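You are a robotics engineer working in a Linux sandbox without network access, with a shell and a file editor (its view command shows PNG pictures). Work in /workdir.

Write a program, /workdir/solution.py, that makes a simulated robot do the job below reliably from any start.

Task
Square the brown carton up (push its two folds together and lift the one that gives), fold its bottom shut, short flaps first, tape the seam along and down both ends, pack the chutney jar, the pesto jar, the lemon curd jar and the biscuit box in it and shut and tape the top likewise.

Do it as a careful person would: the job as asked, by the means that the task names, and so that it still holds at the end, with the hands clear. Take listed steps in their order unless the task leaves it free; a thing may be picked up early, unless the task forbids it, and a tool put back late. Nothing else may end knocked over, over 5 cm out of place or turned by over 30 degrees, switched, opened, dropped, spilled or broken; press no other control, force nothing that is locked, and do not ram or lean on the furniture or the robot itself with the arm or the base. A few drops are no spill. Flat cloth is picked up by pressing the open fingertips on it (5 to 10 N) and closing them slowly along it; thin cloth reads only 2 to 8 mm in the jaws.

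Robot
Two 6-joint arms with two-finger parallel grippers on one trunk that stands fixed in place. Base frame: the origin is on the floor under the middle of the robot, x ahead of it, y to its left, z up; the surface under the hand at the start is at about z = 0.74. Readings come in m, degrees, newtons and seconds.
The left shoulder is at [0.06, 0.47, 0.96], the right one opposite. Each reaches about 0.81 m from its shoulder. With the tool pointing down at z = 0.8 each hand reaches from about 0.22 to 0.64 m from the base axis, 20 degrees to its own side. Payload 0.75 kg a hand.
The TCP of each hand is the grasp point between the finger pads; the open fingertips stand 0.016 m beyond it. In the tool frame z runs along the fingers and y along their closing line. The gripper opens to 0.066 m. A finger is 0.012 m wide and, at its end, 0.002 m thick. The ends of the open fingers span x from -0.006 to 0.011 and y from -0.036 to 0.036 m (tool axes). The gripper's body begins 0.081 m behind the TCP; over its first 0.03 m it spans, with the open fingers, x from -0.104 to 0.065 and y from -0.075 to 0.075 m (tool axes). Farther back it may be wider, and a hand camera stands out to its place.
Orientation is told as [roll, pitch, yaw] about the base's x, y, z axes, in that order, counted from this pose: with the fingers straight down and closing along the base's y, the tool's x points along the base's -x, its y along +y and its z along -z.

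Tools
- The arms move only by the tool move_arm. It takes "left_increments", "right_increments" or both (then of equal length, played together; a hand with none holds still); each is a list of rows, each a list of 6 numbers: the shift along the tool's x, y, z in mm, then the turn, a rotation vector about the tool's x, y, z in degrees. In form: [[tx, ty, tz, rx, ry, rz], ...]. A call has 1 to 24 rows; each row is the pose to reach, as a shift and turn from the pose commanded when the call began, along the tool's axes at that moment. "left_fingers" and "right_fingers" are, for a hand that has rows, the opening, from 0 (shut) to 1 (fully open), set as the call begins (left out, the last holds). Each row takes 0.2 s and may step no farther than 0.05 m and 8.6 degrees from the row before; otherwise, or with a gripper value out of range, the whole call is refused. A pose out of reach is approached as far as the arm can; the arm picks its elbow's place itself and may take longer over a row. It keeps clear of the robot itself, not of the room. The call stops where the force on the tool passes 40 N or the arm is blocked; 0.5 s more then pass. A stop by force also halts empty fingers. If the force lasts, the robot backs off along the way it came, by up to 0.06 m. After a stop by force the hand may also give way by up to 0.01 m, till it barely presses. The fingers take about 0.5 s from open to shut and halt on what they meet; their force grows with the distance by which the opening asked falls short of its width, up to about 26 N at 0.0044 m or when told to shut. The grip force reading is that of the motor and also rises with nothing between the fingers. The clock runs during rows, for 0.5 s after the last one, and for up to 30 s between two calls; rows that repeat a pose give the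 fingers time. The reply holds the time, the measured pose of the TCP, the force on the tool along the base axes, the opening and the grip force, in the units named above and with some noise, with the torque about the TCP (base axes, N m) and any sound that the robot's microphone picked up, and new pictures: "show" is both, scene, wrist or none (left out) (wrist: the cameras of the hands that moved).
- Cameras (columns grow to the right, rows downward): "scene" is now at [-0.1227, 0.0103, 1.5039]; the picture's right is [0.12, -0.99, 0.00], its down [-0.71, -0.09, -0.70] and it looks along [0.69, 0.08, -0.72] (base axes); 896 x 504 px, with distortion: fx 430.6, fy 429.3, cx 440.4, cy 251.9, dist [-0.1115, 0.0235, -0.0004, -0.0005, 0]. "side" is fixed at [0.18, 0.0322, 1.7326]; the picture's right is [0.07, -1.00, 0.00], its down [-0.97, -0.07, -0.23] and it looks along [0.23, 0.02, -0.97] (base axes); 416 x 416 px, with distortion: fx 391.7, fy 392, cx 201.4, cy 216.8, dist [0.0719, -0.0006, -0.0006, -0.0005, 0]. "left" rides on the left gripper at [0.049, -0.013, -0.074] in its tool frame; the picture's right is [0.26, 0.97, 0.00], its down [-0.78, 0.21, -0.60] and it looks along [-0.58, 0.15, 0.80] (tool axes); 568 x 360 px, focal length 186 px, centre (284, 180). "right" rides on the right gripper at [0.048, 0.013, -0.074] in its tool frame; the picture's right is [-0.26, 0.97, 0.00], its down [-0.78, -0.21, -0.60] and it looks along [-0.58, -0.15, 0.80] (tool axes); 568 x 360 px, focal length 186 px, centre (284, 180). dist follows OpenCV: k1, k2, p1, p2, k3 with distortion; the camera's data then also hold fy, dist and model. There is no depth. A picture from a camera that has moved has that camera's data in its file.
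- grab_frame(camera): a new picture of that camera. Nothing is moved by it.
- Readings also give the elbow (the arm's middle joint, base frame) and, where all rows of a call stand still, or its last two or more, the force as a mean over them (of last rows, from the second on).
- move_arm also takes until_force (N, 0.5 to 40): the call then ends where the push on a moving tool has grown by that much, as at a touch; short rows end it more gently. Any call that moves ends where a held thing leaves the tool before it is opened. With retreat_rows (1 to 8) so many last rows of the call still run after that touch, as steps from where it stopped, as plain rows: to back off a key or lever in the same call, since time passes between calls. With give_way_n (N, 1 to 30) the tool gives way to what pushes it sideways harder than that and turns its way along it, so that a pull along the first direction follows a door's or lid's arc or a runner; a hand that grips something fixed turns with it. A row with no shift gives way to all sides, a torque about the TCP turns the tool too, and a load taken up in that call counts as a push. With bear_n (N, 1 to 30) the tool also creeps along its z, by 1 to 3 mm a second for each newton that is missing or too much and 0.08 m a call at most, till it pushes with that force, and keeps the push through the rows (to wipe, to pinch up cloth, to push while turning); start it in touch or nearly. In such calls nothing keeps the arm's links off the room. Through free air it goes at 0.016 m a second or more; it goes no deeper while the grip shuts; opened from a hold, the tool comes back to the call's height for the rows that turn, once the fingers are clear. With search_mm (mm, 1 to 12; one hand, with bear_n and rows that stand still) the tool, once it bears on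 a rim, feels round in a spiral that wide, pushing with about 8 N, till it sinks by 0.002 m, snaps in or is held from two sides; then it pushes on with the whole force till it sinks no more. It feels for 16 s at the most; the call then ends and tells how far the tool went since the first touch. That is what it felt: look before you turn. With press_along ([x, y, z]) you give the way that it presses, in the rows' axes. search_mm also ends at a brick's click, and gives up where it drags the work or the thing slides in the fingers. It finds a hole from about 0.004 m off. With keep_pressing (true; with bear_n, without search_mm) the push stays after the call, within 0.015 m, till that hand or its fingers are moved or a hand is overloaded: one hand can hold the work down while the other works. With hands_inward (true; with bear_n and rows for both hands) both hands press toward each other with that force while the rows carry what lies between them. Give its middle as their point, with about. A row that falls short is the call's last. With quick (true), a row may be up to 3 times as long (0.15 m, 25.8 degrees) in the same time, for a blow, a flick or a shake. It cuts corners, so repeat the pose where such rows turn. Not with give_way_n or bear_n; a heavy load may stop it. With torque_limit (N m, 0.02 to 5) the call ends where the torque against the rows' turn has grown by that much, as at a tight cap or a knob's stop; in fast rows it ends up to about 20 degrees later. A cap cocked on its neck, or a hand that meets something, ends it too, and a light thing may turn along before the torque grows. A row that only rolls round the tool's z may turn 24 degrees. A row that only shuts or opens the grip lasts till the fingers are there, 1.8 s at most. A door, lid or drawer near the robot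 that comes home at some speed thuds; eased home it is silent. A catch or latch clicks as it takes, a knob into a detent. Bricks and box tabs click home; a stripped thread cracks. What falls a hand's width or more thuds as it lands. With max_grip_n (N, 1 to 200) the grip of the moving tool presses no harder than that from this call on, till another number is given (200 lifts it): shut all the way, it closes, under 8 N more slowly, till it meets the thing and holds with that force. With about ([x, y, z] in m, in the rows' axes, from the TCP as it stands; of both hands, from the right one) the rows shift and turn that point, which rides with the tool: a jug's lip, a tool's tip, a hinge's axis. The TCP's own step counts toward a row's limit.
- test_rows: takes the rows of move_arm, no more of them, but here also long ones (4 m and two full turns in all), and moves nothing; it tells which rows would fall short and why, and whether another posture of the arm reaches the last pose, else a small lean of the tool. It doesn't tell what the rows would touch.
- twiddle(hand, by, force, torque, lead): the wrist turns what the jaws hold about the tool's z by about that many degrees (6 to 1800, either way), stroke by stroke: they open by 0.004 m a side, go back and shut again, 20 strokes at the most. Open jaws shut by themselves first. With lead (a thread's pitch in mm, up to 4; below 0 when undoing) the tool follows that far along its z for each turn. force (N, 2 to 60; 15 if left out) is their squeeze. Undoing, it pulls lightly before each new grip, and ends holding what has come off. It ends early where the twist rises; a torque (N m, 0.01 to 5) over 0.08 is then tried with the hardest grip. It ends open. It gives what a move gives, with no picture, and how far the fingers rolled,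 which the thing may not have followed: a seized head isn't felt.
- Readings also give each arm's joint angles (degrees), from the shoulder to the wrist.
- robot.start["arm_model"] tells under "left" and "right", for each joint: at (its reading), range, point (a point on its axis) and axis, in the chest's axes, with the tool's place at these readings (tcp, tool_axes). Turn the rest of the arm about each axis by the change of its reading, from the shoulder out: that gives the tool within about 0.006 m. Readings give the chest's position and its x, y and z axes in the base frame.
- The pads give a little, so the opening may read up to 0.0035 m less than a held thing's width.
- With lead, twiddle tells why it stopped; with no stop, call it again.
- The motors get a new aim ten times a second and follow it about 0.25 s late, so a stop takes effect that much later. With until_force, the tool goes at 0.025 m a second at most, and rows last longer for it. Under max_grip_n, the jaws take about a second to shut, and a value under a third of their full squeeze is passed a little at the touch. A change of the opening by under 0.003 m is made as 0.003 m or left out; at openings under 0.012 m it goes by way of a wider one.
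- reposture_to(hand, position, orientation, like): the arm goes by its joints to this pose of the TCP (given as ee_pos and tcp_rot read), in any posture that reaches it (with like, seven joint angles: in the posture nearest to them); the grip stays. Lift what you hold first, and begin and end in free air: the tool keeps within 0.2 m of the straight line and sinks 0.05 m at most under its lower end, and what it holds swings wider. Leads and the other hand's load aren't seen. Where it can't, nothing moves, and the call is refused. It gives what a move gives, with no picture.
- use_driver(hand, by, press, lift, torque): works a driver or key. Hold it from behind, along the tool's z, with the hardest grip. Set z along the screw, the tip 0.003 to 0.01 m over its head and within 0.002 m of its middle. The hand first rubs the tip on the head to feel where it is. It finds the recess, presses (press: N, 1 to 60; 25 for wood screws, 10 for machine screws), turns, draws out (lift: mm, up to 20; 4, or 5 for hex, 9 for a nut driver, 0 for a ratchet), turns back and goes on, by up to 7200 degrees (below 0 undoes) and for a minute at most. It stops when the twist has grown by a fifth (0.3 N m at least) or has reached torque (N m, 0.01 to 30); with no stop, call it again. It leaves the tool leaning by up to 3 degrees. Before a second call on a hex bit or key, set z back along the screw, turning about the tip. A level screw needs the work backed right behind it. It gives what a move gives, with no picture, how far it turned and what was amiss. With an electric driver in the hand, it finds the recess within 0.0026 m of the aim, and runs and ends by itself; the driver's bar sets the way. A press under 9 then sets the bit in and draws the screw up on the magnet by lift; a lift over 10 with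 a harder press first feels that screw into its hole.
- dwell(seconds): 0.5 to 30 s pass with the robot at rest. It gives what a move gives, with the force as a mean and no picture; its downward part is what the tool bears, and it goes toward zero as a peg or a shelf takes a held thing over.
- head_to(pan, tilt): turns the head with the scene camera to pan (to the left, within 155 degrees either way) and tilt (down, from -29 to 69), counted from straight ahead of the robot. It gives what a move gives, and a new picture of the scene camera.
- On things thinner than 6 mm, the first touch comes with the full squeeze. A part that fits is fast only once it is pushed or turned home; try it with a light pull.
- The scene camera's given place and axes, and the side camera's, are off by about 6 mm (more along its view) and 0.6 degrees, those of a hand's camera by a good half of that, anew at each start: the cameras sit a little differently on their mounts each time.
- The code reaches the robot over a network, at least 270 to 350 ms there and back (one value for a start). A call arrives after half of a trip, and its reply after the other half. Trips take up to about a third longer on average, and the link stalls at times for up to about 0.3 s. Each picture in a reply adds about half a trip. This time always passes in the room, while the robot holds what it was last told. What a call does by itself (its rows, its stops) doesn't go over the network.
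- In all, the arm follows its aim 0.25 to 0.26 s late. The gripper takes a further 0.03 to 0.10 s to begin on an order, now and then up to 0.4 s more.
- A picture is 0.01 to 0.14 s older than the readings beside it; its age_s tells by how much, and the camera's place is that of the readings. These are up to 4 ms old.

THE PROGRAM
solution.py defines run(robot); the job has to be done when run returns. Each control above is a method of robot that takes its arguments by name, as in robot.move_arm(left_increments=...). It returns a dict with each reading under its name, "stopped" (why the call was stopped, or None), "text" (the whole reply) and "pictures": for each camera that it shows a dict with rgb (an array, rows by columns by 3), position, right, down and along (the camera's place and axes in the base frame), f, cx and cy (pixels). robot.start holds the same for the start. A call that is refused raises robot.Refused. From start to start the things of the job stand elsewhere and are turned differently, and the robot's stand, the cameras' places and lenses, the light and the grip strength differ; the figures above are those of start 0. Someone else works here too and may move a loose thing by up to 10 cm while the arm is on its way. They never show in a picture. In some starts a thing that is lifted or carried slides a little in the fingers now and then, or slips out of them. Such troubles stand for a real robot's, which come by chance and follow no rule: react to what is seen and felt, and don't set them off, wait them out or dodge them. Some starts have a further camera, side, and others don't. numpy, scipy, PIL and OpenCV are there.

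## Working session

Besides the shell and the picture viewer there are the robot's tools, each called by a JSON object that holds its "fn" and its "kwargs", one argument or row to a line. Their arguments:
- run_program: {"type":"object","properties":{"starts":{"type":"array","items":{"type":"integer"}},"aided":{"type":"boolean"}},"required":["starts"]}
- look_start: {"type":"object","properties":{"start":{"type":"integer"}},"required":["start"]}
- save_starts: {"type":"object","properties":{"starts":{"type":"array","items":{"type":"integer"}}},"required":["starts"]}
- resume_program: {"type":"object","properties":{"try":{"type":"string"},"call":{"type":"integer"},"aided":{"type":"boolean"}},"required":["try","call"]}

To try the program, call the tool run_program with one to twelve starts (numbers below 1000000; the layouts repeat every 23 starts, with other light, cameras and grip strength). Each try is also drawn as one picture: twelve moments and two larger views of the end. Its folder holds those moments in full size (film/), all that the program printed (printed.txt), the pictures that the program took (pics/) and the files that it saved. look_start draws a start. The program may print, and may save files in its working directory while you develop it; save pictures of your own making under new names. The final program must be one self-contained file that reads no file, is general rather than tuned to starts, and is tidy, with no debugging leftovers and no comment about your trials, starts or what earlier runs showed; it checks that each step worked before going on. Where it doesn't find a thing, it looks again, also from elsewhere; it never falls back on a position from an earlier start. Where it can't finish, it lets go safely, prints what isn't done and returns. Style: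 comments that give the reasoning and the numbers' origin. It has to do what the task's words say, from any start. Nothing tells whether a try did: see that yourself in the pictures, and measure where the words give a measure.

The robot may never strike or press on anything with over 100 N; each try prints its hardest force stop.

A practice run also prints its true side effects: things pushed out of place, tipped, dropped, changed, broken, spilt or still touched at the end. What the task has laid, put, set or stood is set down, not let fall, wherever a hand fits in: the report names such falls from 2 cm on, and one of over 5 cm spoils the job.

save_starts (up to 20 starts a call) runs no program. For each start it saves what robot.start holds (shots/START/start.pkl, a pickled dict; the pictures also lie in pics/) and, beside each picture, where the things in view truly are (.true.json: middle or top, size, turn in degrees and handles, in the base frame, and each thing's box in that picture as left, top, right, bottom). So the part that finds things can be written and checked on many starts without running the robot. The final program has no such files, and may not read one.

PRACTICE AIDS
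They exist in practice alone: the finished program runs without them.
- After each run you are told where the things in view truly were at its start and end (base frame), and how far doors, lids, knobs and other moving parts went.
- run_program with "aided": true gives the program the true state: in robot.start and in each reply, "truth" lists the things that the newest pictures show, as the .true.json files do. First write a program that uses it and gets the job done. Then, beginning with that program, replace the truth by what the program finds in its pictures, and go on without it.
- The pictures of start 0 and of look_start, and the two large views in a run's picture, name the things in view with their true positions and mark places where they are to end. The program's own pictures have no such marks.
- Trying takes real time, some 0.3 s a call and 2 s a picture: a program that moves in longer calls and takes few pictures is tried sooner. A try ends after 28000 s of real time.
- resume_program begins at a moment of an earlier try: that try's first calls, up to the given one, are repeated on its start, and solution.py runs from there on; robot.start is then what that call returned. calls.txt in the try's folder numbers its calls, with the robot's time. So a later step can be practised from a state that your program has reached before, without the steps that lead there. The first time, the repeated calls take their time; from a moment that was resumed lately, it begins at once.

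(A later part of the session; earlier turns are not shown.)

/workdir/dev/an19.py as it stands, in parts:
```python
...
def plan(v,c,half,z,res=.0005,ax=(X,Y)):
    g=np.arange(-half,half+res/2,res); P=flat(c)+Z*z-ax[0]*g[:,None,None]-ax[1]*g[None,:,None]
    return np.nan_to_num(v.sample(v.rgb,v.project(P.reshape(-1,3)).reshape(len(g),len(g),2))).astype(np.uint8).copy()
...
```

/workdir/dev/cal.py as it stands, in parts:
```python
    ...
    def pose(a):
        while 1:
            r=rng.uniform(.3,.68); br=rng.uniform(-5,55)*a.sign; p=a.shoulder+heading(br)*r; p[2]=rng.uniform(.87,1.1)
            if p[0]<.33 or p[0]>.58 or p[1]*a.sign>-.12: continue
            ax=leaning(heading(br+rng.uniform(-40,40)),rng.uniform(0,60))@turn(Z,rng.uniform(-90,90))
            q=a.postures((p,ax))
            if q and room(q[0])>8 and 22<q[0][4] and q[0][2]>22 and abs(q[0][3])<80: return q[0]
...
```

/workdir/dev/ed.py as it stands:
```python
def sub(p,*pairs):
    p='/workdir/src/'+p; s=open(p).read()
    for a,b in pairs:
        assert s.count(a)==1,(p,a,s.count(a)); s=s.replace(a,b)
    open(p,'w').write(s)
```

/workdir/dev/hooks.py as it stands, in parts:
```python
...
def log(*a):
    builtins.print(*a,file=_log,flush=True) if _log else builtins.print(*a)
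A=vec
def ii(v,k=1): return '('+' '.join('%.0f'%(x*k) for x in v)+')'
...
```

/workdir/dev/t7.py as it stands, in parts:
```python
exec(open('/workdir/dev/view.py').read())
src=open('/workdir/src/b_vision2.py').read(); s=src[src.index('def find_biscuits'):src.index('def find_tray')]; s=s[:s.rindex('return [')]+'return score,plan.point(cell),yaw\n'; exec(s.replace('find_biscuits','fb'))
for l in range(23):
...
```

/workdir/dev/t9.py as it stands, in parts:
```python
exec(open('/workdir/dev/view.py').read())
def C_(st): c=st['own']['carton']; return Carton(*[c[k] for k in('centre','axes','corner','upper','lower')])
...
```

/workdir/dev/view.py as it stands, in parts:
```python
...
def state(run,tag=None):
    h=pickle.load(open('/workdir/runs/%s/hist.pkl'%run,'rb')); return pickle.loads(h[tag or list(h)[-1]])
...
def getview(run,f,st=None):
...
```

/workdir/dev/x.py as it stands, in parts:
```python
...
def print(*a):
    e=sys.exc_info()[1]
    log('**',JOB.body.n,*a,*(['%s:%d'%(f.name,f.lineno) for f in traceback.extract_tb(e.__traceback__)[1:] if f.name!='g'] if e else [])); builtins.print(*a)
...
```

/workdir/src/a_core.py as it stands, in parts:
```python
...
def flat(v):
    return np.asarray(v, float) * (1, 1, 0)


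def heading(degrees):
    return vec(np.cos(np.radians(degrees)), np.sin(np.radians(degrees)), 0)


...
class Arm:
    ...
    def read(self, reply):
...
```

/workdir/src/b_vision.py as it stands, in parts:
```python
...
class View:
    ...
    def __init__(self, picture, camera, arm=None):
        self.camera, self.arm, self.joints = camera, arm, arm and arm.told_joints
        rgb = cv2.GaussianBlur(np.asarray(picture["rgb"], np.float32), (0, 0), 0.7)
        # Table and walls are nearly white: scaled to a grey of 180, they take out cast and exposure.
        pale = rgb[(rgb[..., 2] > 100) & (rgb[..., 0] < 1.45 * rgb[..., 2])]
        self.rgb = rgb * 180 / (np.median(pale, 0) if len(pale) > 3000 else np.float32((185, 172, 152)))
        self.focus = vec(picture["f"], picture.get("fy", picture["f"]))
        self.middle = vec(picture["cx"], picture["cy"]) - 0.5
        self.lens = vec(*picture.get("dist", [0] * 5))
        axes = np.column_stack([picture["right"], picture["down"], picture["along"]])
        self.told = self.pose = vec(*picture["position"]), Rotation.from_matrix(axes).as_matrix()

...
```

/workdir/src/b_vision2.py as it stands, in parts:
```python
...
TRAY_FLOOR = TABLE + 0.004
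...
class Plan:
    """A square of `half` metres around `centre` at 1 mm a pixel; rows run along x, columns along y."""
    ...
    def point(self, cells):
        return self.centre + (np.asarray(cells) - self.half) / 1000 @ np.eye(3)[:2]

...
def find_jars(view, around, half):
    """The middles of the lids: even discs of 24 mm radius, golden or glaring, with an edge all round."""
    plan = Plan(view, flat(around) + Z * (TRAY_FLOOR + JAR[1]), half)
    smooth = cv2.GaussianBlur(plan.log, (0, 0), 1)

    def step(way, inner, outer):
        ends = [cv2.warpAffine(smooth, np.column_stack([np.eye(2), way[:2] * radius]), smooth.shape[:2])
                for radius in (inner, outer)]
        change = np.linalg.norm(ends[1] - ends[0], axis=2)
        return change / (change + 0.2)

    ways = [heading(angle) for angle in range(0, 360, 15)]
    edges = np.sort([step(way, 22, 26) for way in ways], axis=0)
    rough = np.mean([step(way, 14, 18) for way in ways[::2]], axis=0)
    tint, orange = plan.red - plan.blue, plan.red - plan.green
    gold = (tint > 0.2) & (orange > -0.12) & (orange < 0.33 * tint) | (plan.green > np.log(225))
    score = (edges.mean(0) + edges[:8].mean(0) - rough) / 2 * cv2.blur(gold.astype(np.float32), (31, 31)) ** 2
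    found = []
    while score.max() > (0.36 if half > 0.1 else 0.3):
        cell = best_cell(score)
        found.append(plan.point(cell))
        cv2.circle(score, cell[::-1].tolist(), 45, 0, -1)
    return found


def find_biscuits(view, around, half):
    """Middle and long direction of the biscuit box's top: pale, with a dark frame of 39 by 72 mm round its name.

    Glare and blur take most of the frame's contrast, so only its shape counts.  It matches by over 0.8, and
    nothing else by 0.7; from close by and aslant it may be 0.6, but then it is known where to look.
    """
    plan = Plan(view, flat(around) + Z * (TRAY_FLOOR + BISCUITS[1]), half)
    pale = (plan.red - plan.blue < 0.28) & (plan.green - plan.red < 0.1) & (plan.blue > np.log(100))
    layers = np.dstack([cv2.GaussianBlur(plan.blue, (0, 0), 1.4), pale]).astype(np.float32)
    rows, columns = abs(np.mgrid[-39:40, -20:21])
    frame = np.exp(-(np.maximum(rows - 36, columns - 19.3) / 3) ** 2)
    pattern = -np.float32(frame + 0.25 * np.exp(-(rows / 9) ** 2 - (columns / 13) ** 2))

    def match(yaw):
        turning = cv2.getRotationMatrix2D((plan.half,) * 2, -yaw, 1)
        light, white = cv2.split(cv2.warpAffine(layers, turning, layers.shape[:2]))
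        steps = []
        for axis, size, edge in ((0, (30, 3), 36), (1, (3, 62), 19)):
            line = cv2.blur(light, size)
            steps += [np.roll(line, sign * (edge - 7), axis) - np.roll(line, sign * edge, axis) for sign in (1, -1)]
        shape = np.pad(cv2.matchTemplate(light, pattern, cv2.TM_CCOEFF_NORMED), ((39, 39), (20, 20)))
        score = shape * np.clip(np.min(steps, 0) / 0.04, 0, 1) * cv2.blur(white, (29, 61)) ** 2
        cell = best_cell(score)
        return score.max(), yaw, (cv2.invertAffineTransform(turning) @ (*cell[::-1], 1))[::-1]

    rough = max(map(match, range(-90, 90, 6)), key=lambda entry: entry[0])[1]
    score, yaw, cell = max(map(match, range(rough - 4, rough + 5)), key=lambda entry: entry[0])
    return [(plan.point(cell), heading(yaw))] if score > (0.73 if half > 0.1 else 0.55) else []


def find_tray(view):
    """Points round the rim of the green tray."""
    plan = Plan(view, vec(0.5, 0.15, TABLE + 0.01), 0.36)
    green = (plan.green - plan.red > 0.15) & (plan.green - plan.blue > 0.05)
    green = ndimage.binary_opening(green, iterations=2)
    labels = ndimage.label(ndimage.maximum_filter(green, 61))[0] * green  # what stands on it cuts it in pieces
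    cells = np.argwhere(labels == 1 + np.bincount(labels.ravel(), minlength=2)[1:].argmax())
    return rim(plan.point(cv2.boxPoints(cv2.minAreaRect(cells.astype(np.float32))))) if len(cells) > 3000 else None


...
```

```bash
cd /workdir && ./TR 122_start84 96 112; sed -n 1,16p runs/122_start84/log.txt | cut -c1-150; echo; sed -n 1,14p runs/122_start57/log.txt | cut -c1-150; ./TR 122_start78 288 318 | cut -c1-120; grep -E "gun|heard" runs/122_start78/log.txt | head -12 | cut -c1-150
```

```text
96 pop_open:1200 l(411 10 750) lag(1 -1 2) F(-7 8 2) r(314 -366 754) lag(2 -1 0) F(2 -1 3)
97 pop_open:1201 l(411 10 748) lag(1 -0 1) F(-7 8 2) r(311 -365 751) lag(5 -2 0) F(-2 0 3)
98 pop_open:1201 l(411 9 744) lag(0 0 1) F(-6 6 2) r(313 -367 746) lag(3 0 2) F(-5 -1 8)
99 pop_open:1201 l(412 10 742) lag(-0 -0 0) F(-10 10 6) r(313 -367 746) lag(3 0 -1) F(-11 -3 19)
100 pop_open:1201 l(412 9 742) lag(-1 0 -3) F(-9 11 8)
101 pop_open:1201 l(413 9 742) lag(-1 1 -6) F(-14 15 14)
102 pop_open:1202 l(413 7 743) lag(-2 2 -4) F(1 0 1) r(313 -367 746) lag(3 0 -0) F(-8 -5 9)
103 pop_open:1204 r(315 -367 746) lag(2 7 -0) F(-6 -5 2)
104 pop_open:1204 r(322 -353 747) lag(-3 0 -0) F(-3 -1 4)
105 pop_open:1204 r(323 -353 746) lag(-2 6 0) F(-12 -12 19)
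106 pop_open:1204 r(321 -351 746) lag(1 12 -0) F(-3 1 0)
107 open_tube:1239 l(424 35 906) lag(-3 1 -14) F(0 -1 -5) r(323 -369 847) lag(-5 3 -1) F(-2 0 -5)
108 open_tube:1242 l(297 271 1070) lag(2 -2 -5) F(5 -4 2)
111 open_tube:1233 r(299 -270 1068) lag(-0 0 -2) F(0 -0 -4)
== get_ready call 0 t 0
#9 drag_flat:1158 sh(96) T (446 -192 746) yaw -113 tilt 90 c2 u(0 0 0 0) | d(6 2 3) r(-1 -1 1) c0 u(0 0 0 0)
#13 drag_flat:1164 sh(88) T (446 -192 746) yaw -113 tilt 90 c2 u(0 0 0 0) | d(6 1 2) r(-1 -1 0) c0 u(0 0 0 0)
#26 drag_flat:1158 sh(81) T (373 -168 746) yaw -106 tilt 90 c2 u(0 0 0 -0) | d(6 -0 3) r(-0 -0 1) c0 u(0 -0 0 0)
#27 calibrate:996 sh(85) T (373 -168 746) yaw -106 tilt 90 c2 u(0 0 0 -0) | d(5 -0 3) r(-0 -1 1) c0 u(0 -0 0 0)
== square_up call 69 t 144
#70 open_tube:1230 sh(85) T (373 -168 746) yaw -106 tilt 90 c2 u(0 0 0 -0) | d(3 4 -1) r(-0 -0 1) c-0 u(-1 0 1 0)
#72 drag_flat:1158 sh(85) T (373 -168 746) yaw -106 tilt 90 c2 u(0 0 0 -0) | d(3 4 -0) r(-0 -0 1) c0 u(0 -0 0 0)
#76 drag_flat:1164 sh(79) T (373 -168 746) yaw -106 tilt 90 c2 u(0 0 0 -0) | d(2 4 0) r(-0 -0 1) c0 u(0 -0 0 0)
#90 drag_flat:1158 sh(91) T (361 -184 746) yaw -106 tilt 90 c2 u(0 0 0 0) | d(3 5 0) r(-0 -0 1) c0 u(0 -0 0 0)
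#94 pop_open:1198 sh(91) T (361 -184 746) yaw -106 tilt 90 c2 u(0 0 0 0) | d(2 5 1) r(-0 -0 1) c0 u(-1 0 0 -1)
STOPPED 106 stopped in row 1 (right hand): the force on the tool passed its limit at 48 N (the readings are from after the pop_open:1204
#110 open_tube:1230 sh(92) T (361 -184 746) yaw -106 tilt 90 c2 u(0 0 0 0) | d(2 5 0) r(-0 -0 1) c0 u(-1 1 0 -2)
#113 drag_flat:1158 sh(91) T (361 -184 746) yaw -106 tilt 90 c2 u(0 0 0 0) | d(3 5 0) r(-0 -0 1) c0 u(0 -0 0 0)
#117 pop_open:1198 sh(92) T (361 -184 746) yaw -106 tilt 90 c2 u(0 0 0 0) | d(2 5 0) r(-0 -0 1) c0 u(-1 0 0 -1)
#155 open_tube:1230 sh(99) T (456 -173 780) yaw -77 tilt 90 c29 u(-0 0 0 0) | d(4 7 -1) r(0 0 1) c0 u(0 0 1 -0)

== get_ready call 0 t 0
#9 drag_flat:1158 sh(99) T (397 -316 746) yaw -80 tilt 90 c2 u(0 0 0 0) | d(-2 4 11) r(0 -1 -0) c0 u(0 0 0 0)
#13 drag_flat:1164 sh(99) T (397 -316 746) yaw -80 tilt 90 c2 u(0 0 0 0) | d(-2 4 11) r(0 -0 -0) c0 u(0 0 0 0)
#26 drag_flat:1158 sh(100) T (367 -221 746) yaw -87 tilt 90 c2 u(0 0 0 0) | d(-0 3 8) r(0 -1 -0) c0 u(0 0 0 0)
#27 calibrate:996 sh(100) T (367 -221 746) yaw -87 tilt 90 c2 u(0 0 0 0) | d(-0 3 9) r(0 -1 -0) c0 u(0 0 0 0)
== square_up call 69 t 134
#70 open_tube:1230 sh(100) T (367 -221 746) yaw -87 tilt 90 c2 u(0 0 0 0) | d(-0 -1 -0) r(0 -0 0) c-0 u(-1 -0 1 1)
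#72 drag_flat:1158 sh(100) T (367 -221 746) yaw -87 tilt 90 c2 u(0 0 0 0) | d(-0 -1 -0) r(0 -0 -0) c0 u(0 0 0 0)
#76 drag_flat:1164 sh(99) T (367 -221 746) yaw -87 tilt 90 c2 u(0 0 0 0) | d(-0 -1 -0) r(0 -0 -0) c0 u(0 0 0 0)
#91 drag_flat:1158 sh(98) T (407 -188 746) yaw -67 tilt 90 c2 u(0 0 0 0) | d(-0 -1 0) r(0 0 0) c0 u(0 0 0 0)
#95 drag_flat:1164 sh(98) T (407 -188 746) yaw -67 tilt 90 c2 u(0 0 0 0) | d(-1 -1 1) r(0 0 0) c0 u(0 0 0 0)
#109 drag_flat:1158 sh(100) T (405 -195 746) yaw -69 tilt 90 c2 u(0 0 0 0) | d(-2 -2 0) r(0 0 -0) c0 u(0 0 0 0)
#113 pop_open:1198 sh(98) T (405 -195 746) yaw -69 tilt 90 c2 u(0 0 0 0) | d(-2 -2 1) r(0 0 -0) c0 u(-1 0 0 2)
#146 open_tube:1230 sh(100) T (403 -208 779) yaw -72 tilt 90 c28 u(-0 0 0 0) | d(0 -2 -1) r(0 0 0) c0 u(0 0 1 0)

289 take_gun:1704 r(372 -471 1067) lag(-1 1 -1) F(-4 1 -4)
291 take_gun:1706 r(460 -556 940) lag(9 -18 -20) F(0 -0 2)
292 take_gun:1706 r(468 -573 919) lag(1 -1 1) F(-1 -0 2)
294 take_gun:1712 r(461 -578 800) lag(1 -1 0) F(1 -1 2)
295 take_gun:1713 r(461 -578 750) lag(1 -0 0) F(0 -0 2)
296 take_gun:1713 r(460 -579 749) lag(1 0 1) F(-6 1 1)
297 take_gun:1714 r(460 -579 749) lag(1 1 1) F(-2 0 -2) g42.0
298 take_gun:1725 r(461 -579 750) lag(0 0 1) F(-2 0 -2)
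299 take_gun:1726 r(462 -581 936) lag(-0 2 -1) F(2 1 -4)
300 take_gun:1704 r(390 -483 1049) lag(-18 13 16) F(1 -1 -3)
301 take_gun:1704 r(373 -471 1067) lag(-1 1 -1) F(1 -0 -4)
303 take_gun:1706 r(459 -555 941) lag(9 -19 -21) F(-1 -1 2)
304 take_gun:1706 r(468 -574 919) lag(1 -0 1) F(1 1 3)
306 take_gun:1712 r(461 -578 800) lag(1 -0 0) F(1 -0 2)
307 take_gun:1713 r(460 -579 750) lag(2 0 1) F(0 -0 2)
308 take_gun:1713 r(463 -579 750) lag(-1 1 0) F(-4 1 2)
309 take_gun:1714 r(464 -578 750) lag(-2 -0 -0) F(1 -0 -0) g22.0
310 take_gun:1719 r(502 -578 967) lag(-1 -1 3) F(3 -0 -9) g21.9
311 take_gun:1720 r(502 -578 968) lag(-0 -1 2) F(6 -1 -2) g21.7
315 swing_gun:1733 r(448 -275 1038) lag(-47 71 118) F(2 -0 -8) g21.7
316 swing_gun:1733 r(436 -315 1050) lag(-1 1 2) F(3 0 -4) g21.7
317 swing_gun:1734 r(430 -311 935) lag(2 -1 -0) F(-2 1 -0)
318 let_go:2218 l(338 -89 936) lag(0 1 -9) F(0 -2 1) r(503 -386 1100) lag(-0 -0 -2) F(1 0 -3)
== take_gun call 288 t 499
#312 gun  49 47 47 tool(3 -3 -10) seat 51.1 -10.6 gap 21.7
STOPPED 317 stopped in row 8 (right hand): the held thing left the tool; the commanded pose is now the measured one swing_gun:1734
  [317] heard: thud, thud
** 317 While shutting and taping the bottom: stopped in row 8 (right hand): the held thing left the tool. seal:1890 lay_tape:1789 swing_gun:1734 trave
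== take_gun' call 368 t 647
#409 gun  132 132 tool(-2 -6 -24) seat 52.1 -10.1 gap 21.7
  [427] heard: rip
  [435] heard: rip
  [439] heard: rip
  [448] heard: rip
  [458] heard: rip
```

```bash
cd /workdir && cat dev/view.py dev/pic.py | head -50; grep -n "sight_things" runs/122_start10/trace.txt | tail -32 | head -16 | cut -c1-110; ls runs/122_start10/pics | tail -50 | tr '\n' ' '
```

```text
"""exec'd: getview(run, file) with that run's calibration"""
exec(open('/workdir/dev/dry.py').read())
import json
_v=open('/workdir/dev/vis.py').read(); exec(_v[_v.index('def loadpic'):_v.index('def true_carton')]); exec(_v[_v.index('def draw'):_v.index('def campose')])
MOUNT={'left':(A(.049,-.013,-.074),np.column_stack([(.26,.97,0),(-.78,.21,-.6),(-.58,.15,.8)])),'right':(A(.048,.013,-.074),np.column_stack([(-.26,.97,0),(-.78,-.21,-.6),(-.58,-.15,.8)]))}
def state(run,tag=None):
    h=pickle.load(open('/workdir/runs/%s/hist.pkl'%run,'rb')); return pickle.loads(h[tag or list(h)[-1]])
def picfile(run,n):
    d='/workdir/runs/'+run
    ns=[int(l.split()[0]) for l in open(d+'/calls.txt') if re.match(r'\s*\d+',l) and ('grab_frame' in l or 'head_to' in l)]
    fs=[f for f in sorted(glob.glob(d+'/pics/*.png'),key=lambda f:int(os.path.basename(f).split('_')[0])) if not os.path.basename(f).startswith('000')]
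    return min(zip(ns[::-1],fs[::-1]),key=lambda p:abs(p[0]-n-.4))[1]
def getview(run,f,st=None):
    st=st or state(run)
    if isinstance(f,int): f=picfile(run,f)
    elif '/' not in f: f='/workdir/runs/%s/pics/%s.png'%(run,f)
    cam=f[:-4].split('_')[-1]; pic=loadpic(f); arm=None
    if cam!='scene':
        arm=Arm(cam); m,M=MOUNT[cam]; R=Rotation.from_matrix(np.column_stack([pic['right'],pic['down'],pic['along']])@np.linalg.inv(M)).as_matrix()
        arm.told=A(*pic['position'])-R@m,R; q=arm.postures(arm.told); arm.told_joints=q[0] if q else arm.postures(arm.within_reach(arm.told))[0]
        arm.offsets=st['errors'][cam][6:]; arm.pose=arm.corrected(arm.told,arm.told_joints,arm.offsets)
    v=View(pic,cam,arm); v.pose=v.corrected(st['errors'][cam]); return v
"""pic.py RUN:call[:cam] ... -> v/m.png ; env CROP, SC, COLS. Picture of that call (log numbering)."""
import sys,glob,os,re,json
from PIL import Image,ImageDraw
crop=tuple(map(int,os.environ.get('CROP','280,130,620,400').split(','))); sc=float(os.environ.get('SC',1.5)); cols=int(os.environ.get('COLS',3))
ims=[]
for a in sys.argv[1:]:
    run,ns=a.split(':'); d='/workdir/runs/'+run
    calls=[l for l in open(d+'/calls.txt') if re.match(r'\s*\d+',l)]
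    ns_=[int(l.split()[0]) for l in calls if 'grab_frame' in l or 'head_to' in l]
    fs=[f for f in sorted(glob.glob(d+'/pics/*.png'),key=lambda f:int(os.path.basename(f).split('_')[0])) if not os.path.basename(f).startswith('000')]
    pics=list(zip(ns_[::-1],fs[::-1]))
    for n in map(int,ns.split(',')):
        t,f=min(pics,key=lambda p:abs(p[0]-n-.4))
        im=Image.open(f).convert('RGB'); k=sc
        if 'scene' in f: im=im.crop(crop)
        else: k=sc*(crop[2]-crop[0])/im.width
        im=im.resize((int(im.width*k),int(im.height*k)),Image.LANCZOS); ImageDraw.Draw(im).text((3,3),'%s #%d %s'%(run,n,os.path.basename(f)[:-4]),fill=(0,0,255)); ims.append(im)
w=max(i.width for i in ims);h=max(i.height for i in ims)
W=Image.new('RGB',(w*min(cols,len(ims)),h*((len(ims)+cols-1)//cols)))
for k,i in enumerate(ims): W.paste(i,(k%cols*w,k//cols*h))
W.save('/workdir/v/m.png'); print(W.size)
463:558 sight_things:2047 l(492 179 1000) lag(1 -1 0) F(-8 5 -3) g66.1 q5 84
464:560 sight_things:2047 l(496 119 1001) lag(1 1 -1) F(-10 8 -4) g66.1 q5 90
485:585 sight_things:2047 l(427 176 1000) lag(-0 -0 -0) F(-6 5 -3) g66.1 q5 76
486:587 sight_things:2047 l(438 111 1000) lag(1 1 -0) F(-6 8 -3) g66.1 q5 84
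487:589 sight_things:2047 l(380 213 1000) lag(0 0 -0) F(6 -6 2) g66.1 q5 71
488:591 sight_things:2047 l(492 178 1000) lag(0 -0 0) F(-9 4 -3) g66.1 q5 84
489:593 sight_things:2047 l(496 119 1001) lag(1 0 -1) F(-10 8 -4) g66.1 q5 89
490:595 sight_things:2047 l(361 131 1000) lag(1 1 0) F(6 -8 2) g66.1 q5 77
511:620 sight_things:2047 l(427 177 999) lag(-0 -1 1) F(8 -6 2) g65.8 q5 76
512:622 sight_things:2047 l(438 112 1000) lag(1 0 -0) F(-8 8 -4) g65.8 q5 84
513:624 sight_things:2047 l(380 214 999) lag(0 -0 1) F(6 -6 1) g65.8 q5 72
514:626 sight_things:2047 l(491 178 1001) lag(1 -0 -1) F(-9 4 -3) g65.8 q5 84
515:628 sight_things:2047 l(496 119 1000) lag(1 1 -0) F(-11 7 -4) g65.8 q5 89
516:630 sight_things:2047 l(362 130 1000) lag(-0 1 -0) F(6 -7 -1) g65.8 q5 77
520:638 sight_things:2047 l(427 176 1000) lag(-0 -0 0) F(-6 5 -2) g65.8 q5 76
521:640 sight_things:2047 l(439 112 1000) lag(0 -0 0) F(-8 8 -3) g65.8 q5 84
664_left.json 664_left.png 666_left.json 666_left.png 672_scene.json 672_scene.png 674_left.json 674_left.png 676_left.json 676_left.png 678_left.json 678_left.png 680_left.json 680_left.png 682_left.json 682_left.png 684_left.json 684_left.png 691_scene.json 691_scene.png 693_left.json 693_left.png 695_left.json 695_left.png 697_left.json 697_left.png 699_left.json 699_left.png 701_left.json 701_left.png 703_left.json 703_left.png 710_scene.json 710_scene.png 712_left.json 712_left.png 714_left.json 714_left.png 716_left.json 716_left.png 718_left.json 718_left.png 720_left.json 720_left.png 722_left.json 722_left.png 729_scene.json 729_scene.png 730_scene.json 730_scene.png 
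```

```bash
cd /workdir && grep -h -E "^#[0-9]+ gun" runs/117_*/log.txt runs/122_start{10,52,77,22,78}/log.txt | cut -c1-80 | awk '{print $1,$(NF-3),$(NF-2),$NF}' | tr '\n' ';'; echo; ./TR 122_start78 495 507 | cut -c1-120;  python3 dev/pic.py 122_start10:619,621,623,625,627,629 
```

```text
#289 49.5 -10.0 21.8;#276 51.7 -10.8 21.8;#403 49.1 -10.9 21.7;#773 50.0 -10.9 21.7;#548 50.7 -10.5 21.8;#913 50.4 -10.2 21.8;#259 54.4 -10.5 21.6;#630 51.8 -10.1 21.6;#762 51.7 -10.6 21.6;#896 51.2 -10.9 21.6;#1030 51.4 -10.4 21.6;#340 52.5 -10.6 21.8;#299 50.9 -10.9 21.6;#334 59.9 -10.8 21.7;#522 64.2 -10.8 21.7;#602 61.7 -10.3 21.8;#312 51.1 -10.6 21.7;#409 52.1 -10.1 21.7;#500 54.0 -10.5 21.7;

495 take_gun:1713 r(469 -579 750) lag(1 -0 -0) F(1 -0 2)
496 take_gun:1713 r(469 -579 749) lag(1 -0 1) F(-1 0 3)
497 take_gun:1714 r(470 -579 749) lag(-0 -0 1) F(1 -1 -2) g38.3
498 take_gun:1719 r(510 -580 967) lag(-0 -0 3) F(3 -2 -8) g21.9
499 take_gun:1720 r(511 -581 966) lag(-1 1 4) F(2 -1 -4) g21.7
503 swing_gun:1733 r(444 -275 1036) lag(-52 73 120) F(8 -1 -2) g21.7
504 swing_gun:1733 r(424 -315 1045) lag(-1 1 5) F(8 -2 -0) g21.7
505 swing_gun:1734 r(435 -314 933) lag(2 -0 1) F(-2 1 -2)
506 let_go:2218 l(336 -92 927) lag(-1 0 -2) F(1 -4 -4) r(510 -387 1097) lag(0 -0 -1) F(3 -0 -2)
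507 let_go:2221 l(310 -75 1021) lag(1 -0 -14) F(2 -2 -4)
(1530, 646)
```

View /workdir/v/m.png

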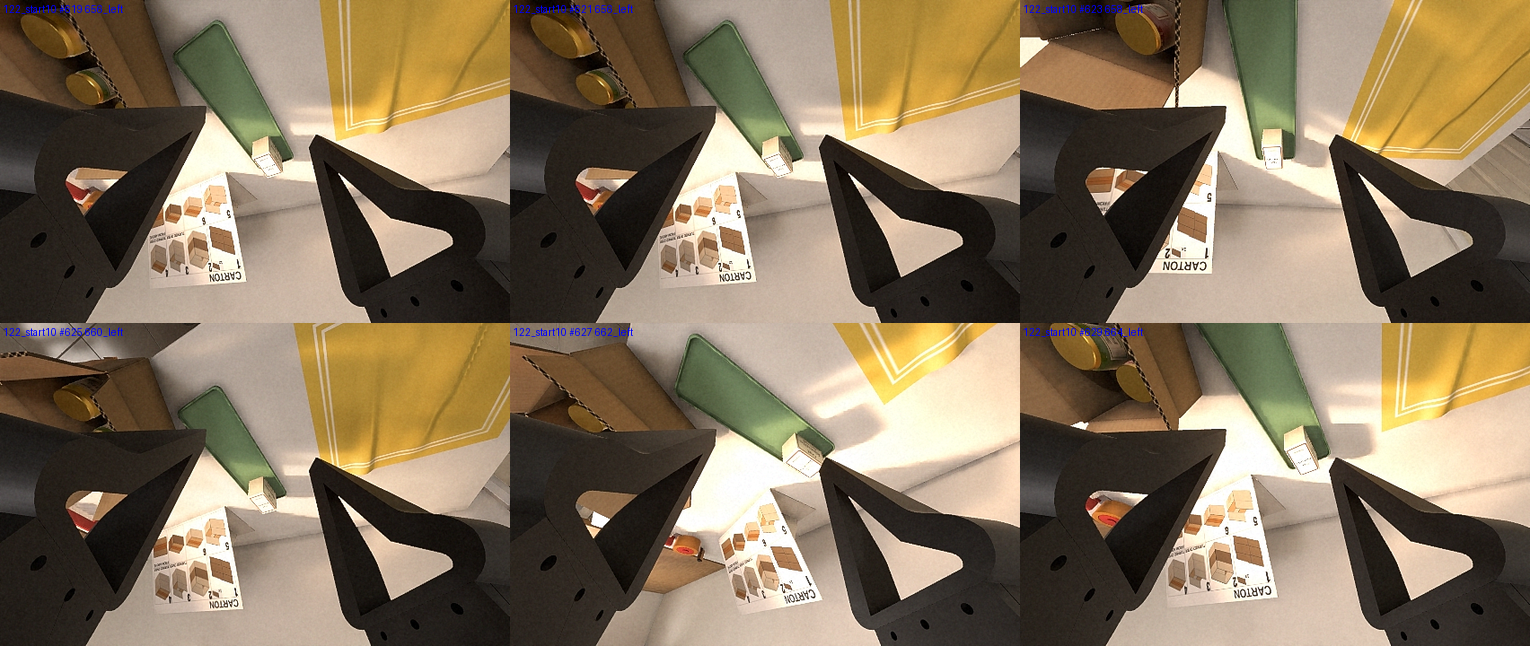

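View /workdir/runs/122_start78/film.png

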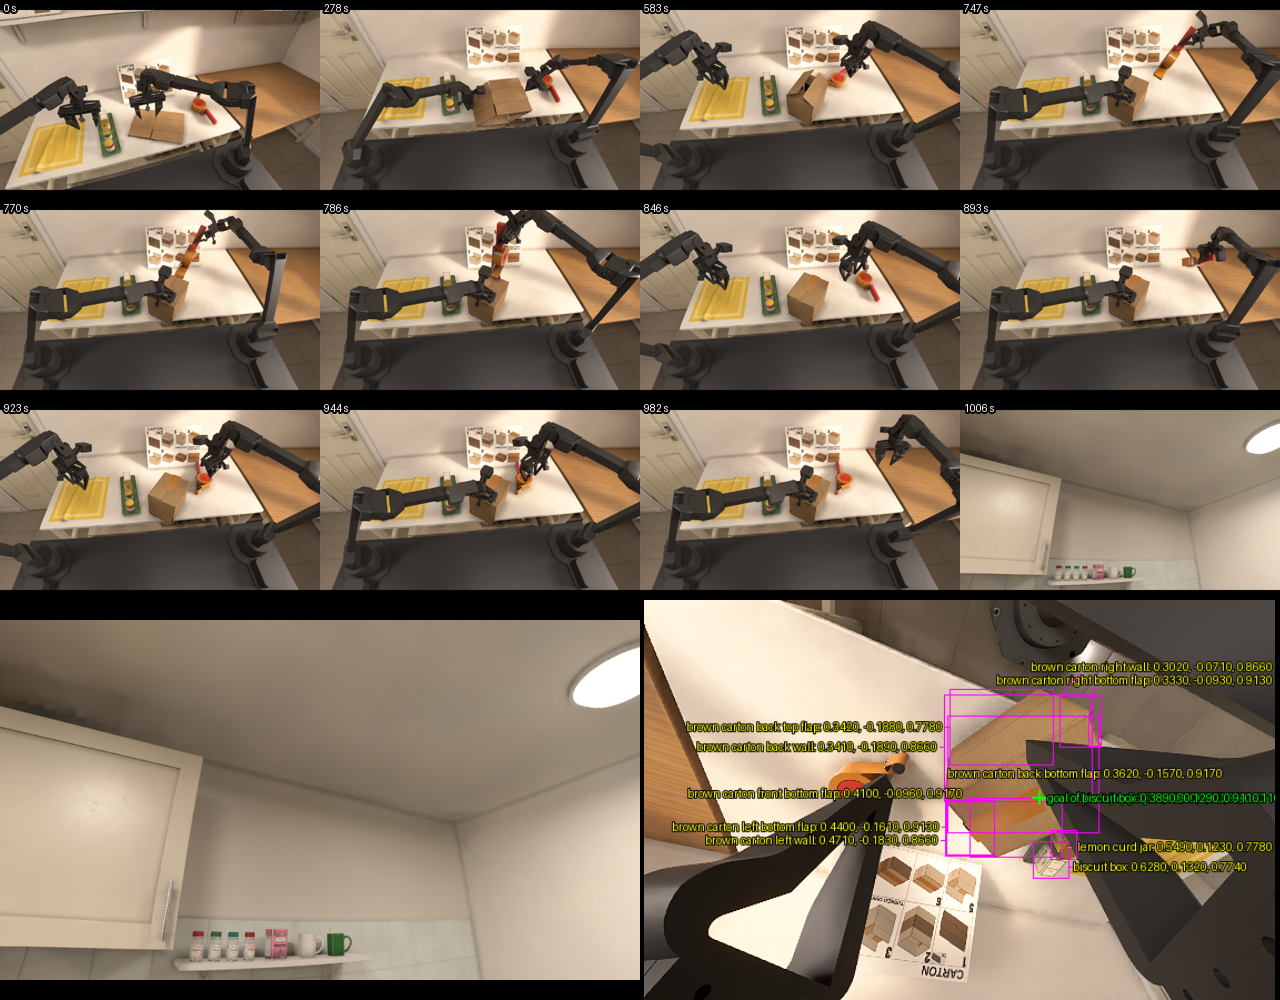

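```bash
cd /workdir && cat > dev/b1.py <<'E'
exec(open('/workdir/dev/view.py').read())
import inspect
src=open('/workdir/src/b_vision2.py').read(); src=src[src.index('def find_biscuits'):src.index('def find_tray')]
exec(src.replace("return [(plan.point(cell), heading(yaw))] if score > (0.73 if half > 0.1 else 0.55) else []","return score,plan.point(cell),yaw,plan"))
run=sys.argv[1]; st=state(run); ims=[]; T=A(*st['T']['biscuit box']['centre'])
for n in map(int,sys.argv[2].split(',')):
    v=getview(run,n,st); s,p,y,_=find_biscuits(v,st['own']['tray'].mean(0),.27); s2,p2,y2,pl=find_biscuits(v,T,.06)
    print(n,'%.2f'%s,ii(p-T,1000),y,'| %.2f'%s2,ii(p2-T,1000),y2,'cam dist %.2f'%np.linalg.norm(v.pose[0]-T))
    ims.append(cv2.resize(np.clip(np.exp(pl.log)*.85,0,255).astype(np.uint8),None,fx=2,fy=2))
cv2.imwrite('/workdir/v/m.png',np.hstack(ims)[...,::-1])
E
python3 dev/b1.py 122_start10 621,623,625,627,629,631
```

```text
621 0.49 (-75 114 30) 76 | 0.24 (26 30 30) -40 cam dist 0.43
623 0.51 (-78 84 30) 66 | 0.25 (30 -27 30) 47 cam dist 0.42
625 0.90 (-3 -2 30) 5 | 0.91 (-4 -2 30) 5 cam dist 0.47
627 0.62 (-301 2 30) 41 | 0.11 (32 -25 30) 52 cam dist 0.39
629 0.38 (-161 62 30) -17 | 0.11 (-34 1 30) 62 cam dist 0.38
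631 0.57 (-87 101 30) 70 | 0.28 (16 -37 30) 21 cam dist 0.47
```

View /workdir/v/m.png

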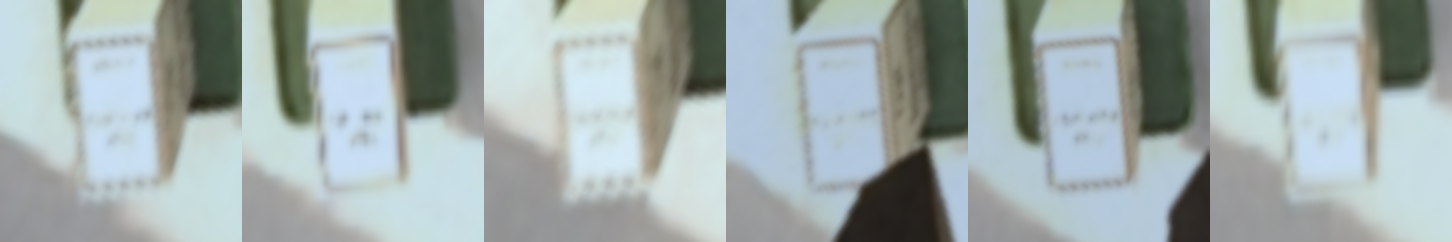

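```bash
cd /workdir && cat > /tmp/b2.py <<'E'
exec(open('/workdir/dev/view.py').read())
run='122_start10'; st=state(run); T=A(*st['T']['biscuit box']['centre'])
for n in (621,623,625,627,629,631):
    v=getview(run,n,st); pl=Plan(v,flat(T)+Z*(TRAY_FLOOR+.06),.06); c=pl.log[40:80,50:70].reshape(-1,3).mean(0); print(n,np.exp(c),'r-b %.2f g-r %.2f'%(c[0]-c[2],c[1]-c[0]))
E
python3 /tmp/b2.py; sed -n 125,215p src/b_vision.py
```

```text
621 [232.005 256.978 275.953] r-b -0.17 g-r 0.10
623 [228.795 252.407 273.99 ] r-b -0.18 g-r 0.10
625 [246.346 269.126 276.658] r-b -0.12 g-r 0.09
627 [209.138 232.645 253.522] r-b -0.19 g-r 0.11
629 [209.319 231.818 253.972] r-b -0.19 g-r 0.10
631 [233.966 258.739 276.694] r-b -0.17 g-r 0.10
        self.lens = vec(*picture.get("dist", [0] * 5))
        axes = np.column_stack([picture["right"], picture["down"], picture["along"]])
        self.told = self.pose = vec(*picture["position"]), Rotation.from_matrix(axes).as_matrix()

    def corrected(self, errors):
        """The camera's pose, given the shift and turn of its mount and then its arm's joint offsets."""
        eye, axes = self.arm.corrected(self.told, self.joints, errors[6:]) if self.arm else self.told
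        return eye + axes @ errors[:3], axes @ spin(errors[3:6])

    def project(self, points, pose=None):
        eye, axes = pose or self.pose
        local = (np.atleast_2d(points) - eye) @ axes
        x, y = np.clip(local[:, :2] / np.maximum(local[:, 2:], 1e-3), -2, 2).T
        k1, k2, p1, p2, k3 = self.lens
        r = x * x + y * y
        radial = 1 + r * (k1 + r * (k2 + r * k3))
        return np.column_stack([x * radial + 2 * p1 * x * y + p2 * (r + 2 * x * x),
                                y * radial + 2 * p2 * x * y + p1 * (r + 2 * y * y)]) * self.focus + self.middle

    def rays(self, pixels):
        plain = (np.reshape(pixels, (-1, 1, 2)) - self.middle) / self.focus
        plain = cv2.undistortPoints(plain, np.eye(3), self.lens).reshape(-1, 2)
        return np.column_stack([plain, np.ones(len(plain))]) @ self.pose[1].T

    def at_height(self, pixels, z):
        eye, rays = self.pose[0], self.rays(pixels)
        return eye + rays * (z - eye[2]) / rays[:, 2:]

    def sample(self, image, pixels):
        """Values of `image` at an array of pixels; not a number outside the picture."""
        maps = np.asarray(pixels, np.float32)
        return cv2.remap(image, maps[..., 0], maps[..., 1], cv2.INTER_LINEAR, borderValue=(np.nan,) * 3)

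    def strip(self, start, along, across, length):
        """Logarithms of the colours on a flat strip 140 mm wide, at 1 mm a pixel."""
        rows, columns = np.mgrid[0:round(length * 1000), -70:71][..., None] / 1000
        points = start + rows * along + columns * across
        return np.log(np.nan_to_num(self.sample(self.rgb, self.project(points.reshape(-1, 3)).reshape(len(rows), -1, 2))) + 6)

    def outline(self, boards):
        """Points of the boards' edges that lie against the background, and the outward way in the picture."""
        middles, axes, halves = boards
        which, local, tangent, outward = [], [], [], []
        for board in range(len(middles)):
            for run, across in ((0, 1), (1, 0)):
                count = int(halves[board, run] / 0.003)
                for sign in (1, -1):
                    points = np.zeros((count, 3))
                    points[:, run], points[:, across] = (np.arange(count) + 0.5) / count * 2 - 1, sign
                    which += [board] * count
                    local.append(points)
                    tangent += [axes[board, run]] * count
                    outward += [axes[board, across] * sign] * count
        which, local, tangent, outward = np.array(which), np.vstack(local), np.array(tangent), np.array(outward)
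        eye = self.pose[0]
        away = np.cross(tangent, board_points(boards, which, local) - eye)
        away *= (np.sign((away * outward).sum(1)) / np.linalg.norm(away, axis=1))[:, None]
        local[:, 2] = np.sign((away * axes[which, 2]).sum(1))  # of a board's two faces, the one that shows outermost
        points = board_points(boards, which, local)
        pixels = self.project(points)
        run = self.project(points + tangent * 0.001) - pixels
        normals = run[:, ::-1] * (1, -1) / (np.linalg.norm(run, axis=1, keepdims=True) + 1e-9)
        normals *= np.sign(((self.project(points + away * 0.001) - pixels) * normals).sum(1))[:, None]
        depth = (points - eye) @ self.pose[1][:, 2]
        keep = (depth > 0.03) & (pixels > 3).all(1) & (pixels < np.array(self.rgb.shape[1::-1]) - 4).all(1)
        for beyond in (0.5, 2.5, 5):
            rays = points + away * (depth * beyond / self.focus[0])[:, None] - eye
            keep[keep] = np.isinf(first_hit(boards, eye, rays[keep]))
        return which[keep], local[keep], pixels[keep], normals[keep]

    def edges(self, pixels, normals, reach):
        """How far along its normal each point is from a step from brown to paler, how clear that is, and
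        whether something black is at the point.

        The step is sought in the blue channel, in which card and table differ most.  It needs brown on
        its inner side, which leaves out the black robot.
        """
        if not len(pixels):
            return np.zeros(0), np.zeros(0), np.zeros(0, bool)
        steps = np.arange(-reach - 6, reach + 7)
        lines = pixels[:, None] + normals[:, None] * steps[:, None]
        aside = normals[:, None, ::-1] * (1, -1)
        red, _, blue = np.moveaxis(sum(self.sample(self.rgb, lines + aside * k) for k in (-1, 0, 1)) / 3, 2, 0)
        tint = np.log((red + 6) / (blue + 6))

        def shifted(values, by):
            return values[:, 6 + by:values.shape[1] - 6 + by]

        rise = shifted(blue, 1) - shifted(blue, -1)
        brown = np.fmax.reduce([shifted(tint, k) for k in (-2, -3, -4, -6)])
        paler = np.clip((brown - shifted(tint, 3) - 0.12) / 0.15, 0, 1) * (brown > 0.25)
```

```bash
cd /workdir && python3 - <<'E'
exec(open('/workdir/dev/ed.py').read())
sub('b_vision.py',("""        self.rgb = rgb * 180 / (np.median(pale, 0) if len(pale) > 3000 else np.float32((185, 172, 152)))
""","""        gain = 180 / (np.median(pale, 0) if len(pale) > 3000 else np.float32((185, 172, 152)))
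        self.rgb, self.glare = rgb * gain, min(225, 245 * gain[1])  # green above `glare` is too bright to have a colour
"""))
sub('b_vision2.py',("(plan.green > np.log(225))","(plan.green > np.log(view.glare))"),
("    pale = (plan.red - plan.blue < 0.28) & (plan.green - plan.red < 0.1) & (plan.blue > np.log(100))",
"    pale = (plan.red - plan.blue < 0.28) & (plan.green < np.maximum(plan.red + 0.1, plan.blue)) & (plan.blue > np.log(100))"))
E
python3 dev/b1.py 122_start10 621,623,625,627,629,631
for r in runs/117_* runs/122_*; do echo $(basename $r) $(grep -E "open_tube|STOPPED.*pop" $r/log.txt | head -6 | sed -E 's/.*STOPPED ([0-9]+).*at ([0-9]+) N.*/STOP\2/; s/^(#[0-9]+).* (c[0-9]+) u.*/\1\2/' ) '| z:' $(grep -E "pop_open" $r/trace.txt | awk '{split($2,a,":"); if (prev!="" && a[2]!=prev && n[a[2]]++==0) ; prev=a[2]} {print}' | grep -E " l\(.* r\(" | awk '{split($2,a,":"); print a[2],$0}' | sort -s -n -k1,1 | awk '{c[$1]++; if(c[$1]==1) k[++m]=$1; line[$1]=line[$1] " " $0} END{print ""}'); done; ./TR 122_start77 116 150 | grep pop_open | cut -c1-120;  ./TR 122_start85 116 150 | grep pop_open| cut -c1-120
```

```text
621 0.91 (-3 -2 30) 5 | 0.91 (-4 -2 30) 4 cam dist 0.43
623 0.87 (-3 -2 30) 5 | 0.87 (-4 -2 30) 6 cam dist 0.42
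625 0.91 (-3 -2 30) 5 | 0.91 (-4 -2 30) 5 cam dist 0.47
627 0.62 (-301 2 30) 41 | 0.51 (-4 -1 30) 3 cam dist 0.39
629 0.91 (-3 -3 30) 5 | 0.91 (-4 -2 30) 5 cam dist 0.38
631 0.89 (-3 -3 30) 5 | 0.89 (-4 -3 30) 4 cam dist 0.47
117_start10 #70c0 #130c28 | z:
117_start22 #88c2 #150c0 | z:
117_start47 #76c2 #135c0 | z:
117_start48 #88c2 #141c0 #190c2 #273c0 | z:
117_start5 #90c2 STOPPED 114 stopped in row 3 (right hand): the arm was blocked (hand on something outside); the commanded pose is now the pop_open:1205 #118c2 STOPPED 162 stopped in row 3 (right hand): the arm was blocked (hand on something outside); the commanded pose is now the pop_open:1205 #166c2 STOPPED 210 stopped in row 3 (right hand): the arm was blocked (hand on something outside); the commanded pose is now the pop_open:1205 | z:
117_start52 #70c2 #130c0 | z:
117_start57 #70c2 #146c0 #159c1 #172c1 #185c1 | z:
117_start62 #88c2 #152c0 | z:
122_start10 #121c0 #180c28 | z:
122_start22 #70c2 #132c0 | z:
122_start47 #76c2 #135c0 | z:
122_start52 #70c2 #132c0 | z:
122_start57 #70c2 #146c0 | z:
122_start71 #89c2 #151c0 | z:
122_start73 #71c2 #136c0 | z:
122_start76 #71c2 #129c27 | z:
122_start77 #90c2 #142c0 #204c0 | z:
122_start78 #106c2 #168c29 | z:
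122_start84 #70c2 STOP48 #110c0 #155c0 | z:
122_start85 #89c2 #127c2 #190c0 | z:
116 pop_open:1200 l(422 9 751) lag(-0 2 1) F(3 -3 -6) r(349 -370 754) lag(-1 -0 0) F(-5 2 3)
117 pop_open:1201 l(424 7 752) lag(-2 3 -4) F(0 -1 2) r(349 -370 750) lag(-1 -1 1) F(-5 0 4)
118 pop_open:1201 r(349 -370 748) lag(-2 -1 0) F(-4 0 4)
119 pop_open:1201 r(350 -370 747) lag(-2 -1 -2) F(-8 -2 17)
120 pop_open:1202 l(425 8 750) lag(-3 2 -3) F(-4 5 2) r(350 -370 747) lag(-2 -1 -0) F(-1 -2 1)
121 pop_open:1204 r(351 -369 747) lag(-3 5 -0) F(-5 -8 6)
122 pop_open:1204 r(353 -357 747) lag(-3 1 -0) F(-2 0 0)
123 pop_open:1204 r(354 -351 747) lag(-3 1 -0) F(-4 -2 2)
124 pop_open:1204 r(355 -344 747) lag(-2 1 -1) F(-3 -1 2)
125 pop_open:1204 r(356 -337 747) lag(-2 1 -1) F(-4 -1 3)
126 pop_open:1204 r(358 -330 748) lag(-3 1 -1) F(-4 -0 3)
127 pop_open:1204 r(361 -328 747) lag(-4 5 -1) F(-4 -5 7)
128 pop_open:1204 r(363 -323 747) lag(-5 8 -1) F(-6 -7 9)
129 pop_open:1204 r(367 -319 747) lag(-7 10 -1) F(-5 -10 10)
130 pop_open:1204 r(371 -318 747) lag(-10 16 -1) F(-7 -12 12)
131 pop_open:1204 r(374 -313 747) lag(-11 17 -1) F(-7 -16 14)
132 pop_open:1212 r(376 -314 748) lag(-2 1 -1) F(-6 -5 5)
133 pop_open:1212 r(375 -312 755) lag(-1 -0 2) F(4 -8 -7)
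134 pop_open:1212 r(373 -308 766) lag(1 -2 2) F(4 -11 -7)
135 pop_open:1212 r(374 -305 777) lag(1 -4 1) F(3 -13 -6)
136 pop_open:1212 r(373 -302 794) lag(2 -1 2) F(-3 -9 -4)
137 pop_open:1212 r(383 -299 820) lag(-5 8 2) F(-3 -12 -4)
138 pop_open:1212 r(391 -294 844) lag(-9 21 3) F(-4 -17 -1)
139 pop_open:1214 r(371 -324 747) lag(1 -0 0) F(-2 -0 8)
116 pop_open:1204 r(363 -285 747) lag(-9 18 -1) F(-9 -17 13)
117 pop_open:1212 r(363 -283 748) lag(-1 -2 -2) F(-5 -4 2)
118 pop_open:1212 r(363 -282 758) lag(0 -3 -1) F(1 -6 -7)
119 pop_open:1212 r(360 -279 767) lag(3 -4 1) F(1 -11 -7)
120 pop_open:1212 r(361 -276 778) lag(3 -5 0) F(-0 -12 -6)
121 pop_open:1212 r(367 -276 795) lag(-1 -0 0) F(-3 -9 -5)
122 pop_open:1212 r(372 -272 819) lag(-3 8 3) F(-3 -12 -5)
123 pop_open:1212 r(383 -265 845) lag(-9 19 2) F(-5 -17 -2)
124 pop_open:1214 r(360 -296 747) lag(-0 -0 -0) F(2 1 2)
148 pop_open:1196 l(420 12 863) lag(1 -0 -1) F(-8 9 0) r(330 -366 863) lag(1 0 1) F(1 0 3)
149 pop_open:1197 l(420 11 770) lag(2 0 1) F(2 -2 3) r(333 -367 773) lag(-2 1 1) F(-3 1 4)
150 pop_open:1197 l(421 11 770) lag(1 1 1) F(-5 6 1) r(331 -367 773) lag(0 1 1) F(2 -1 -6)
```

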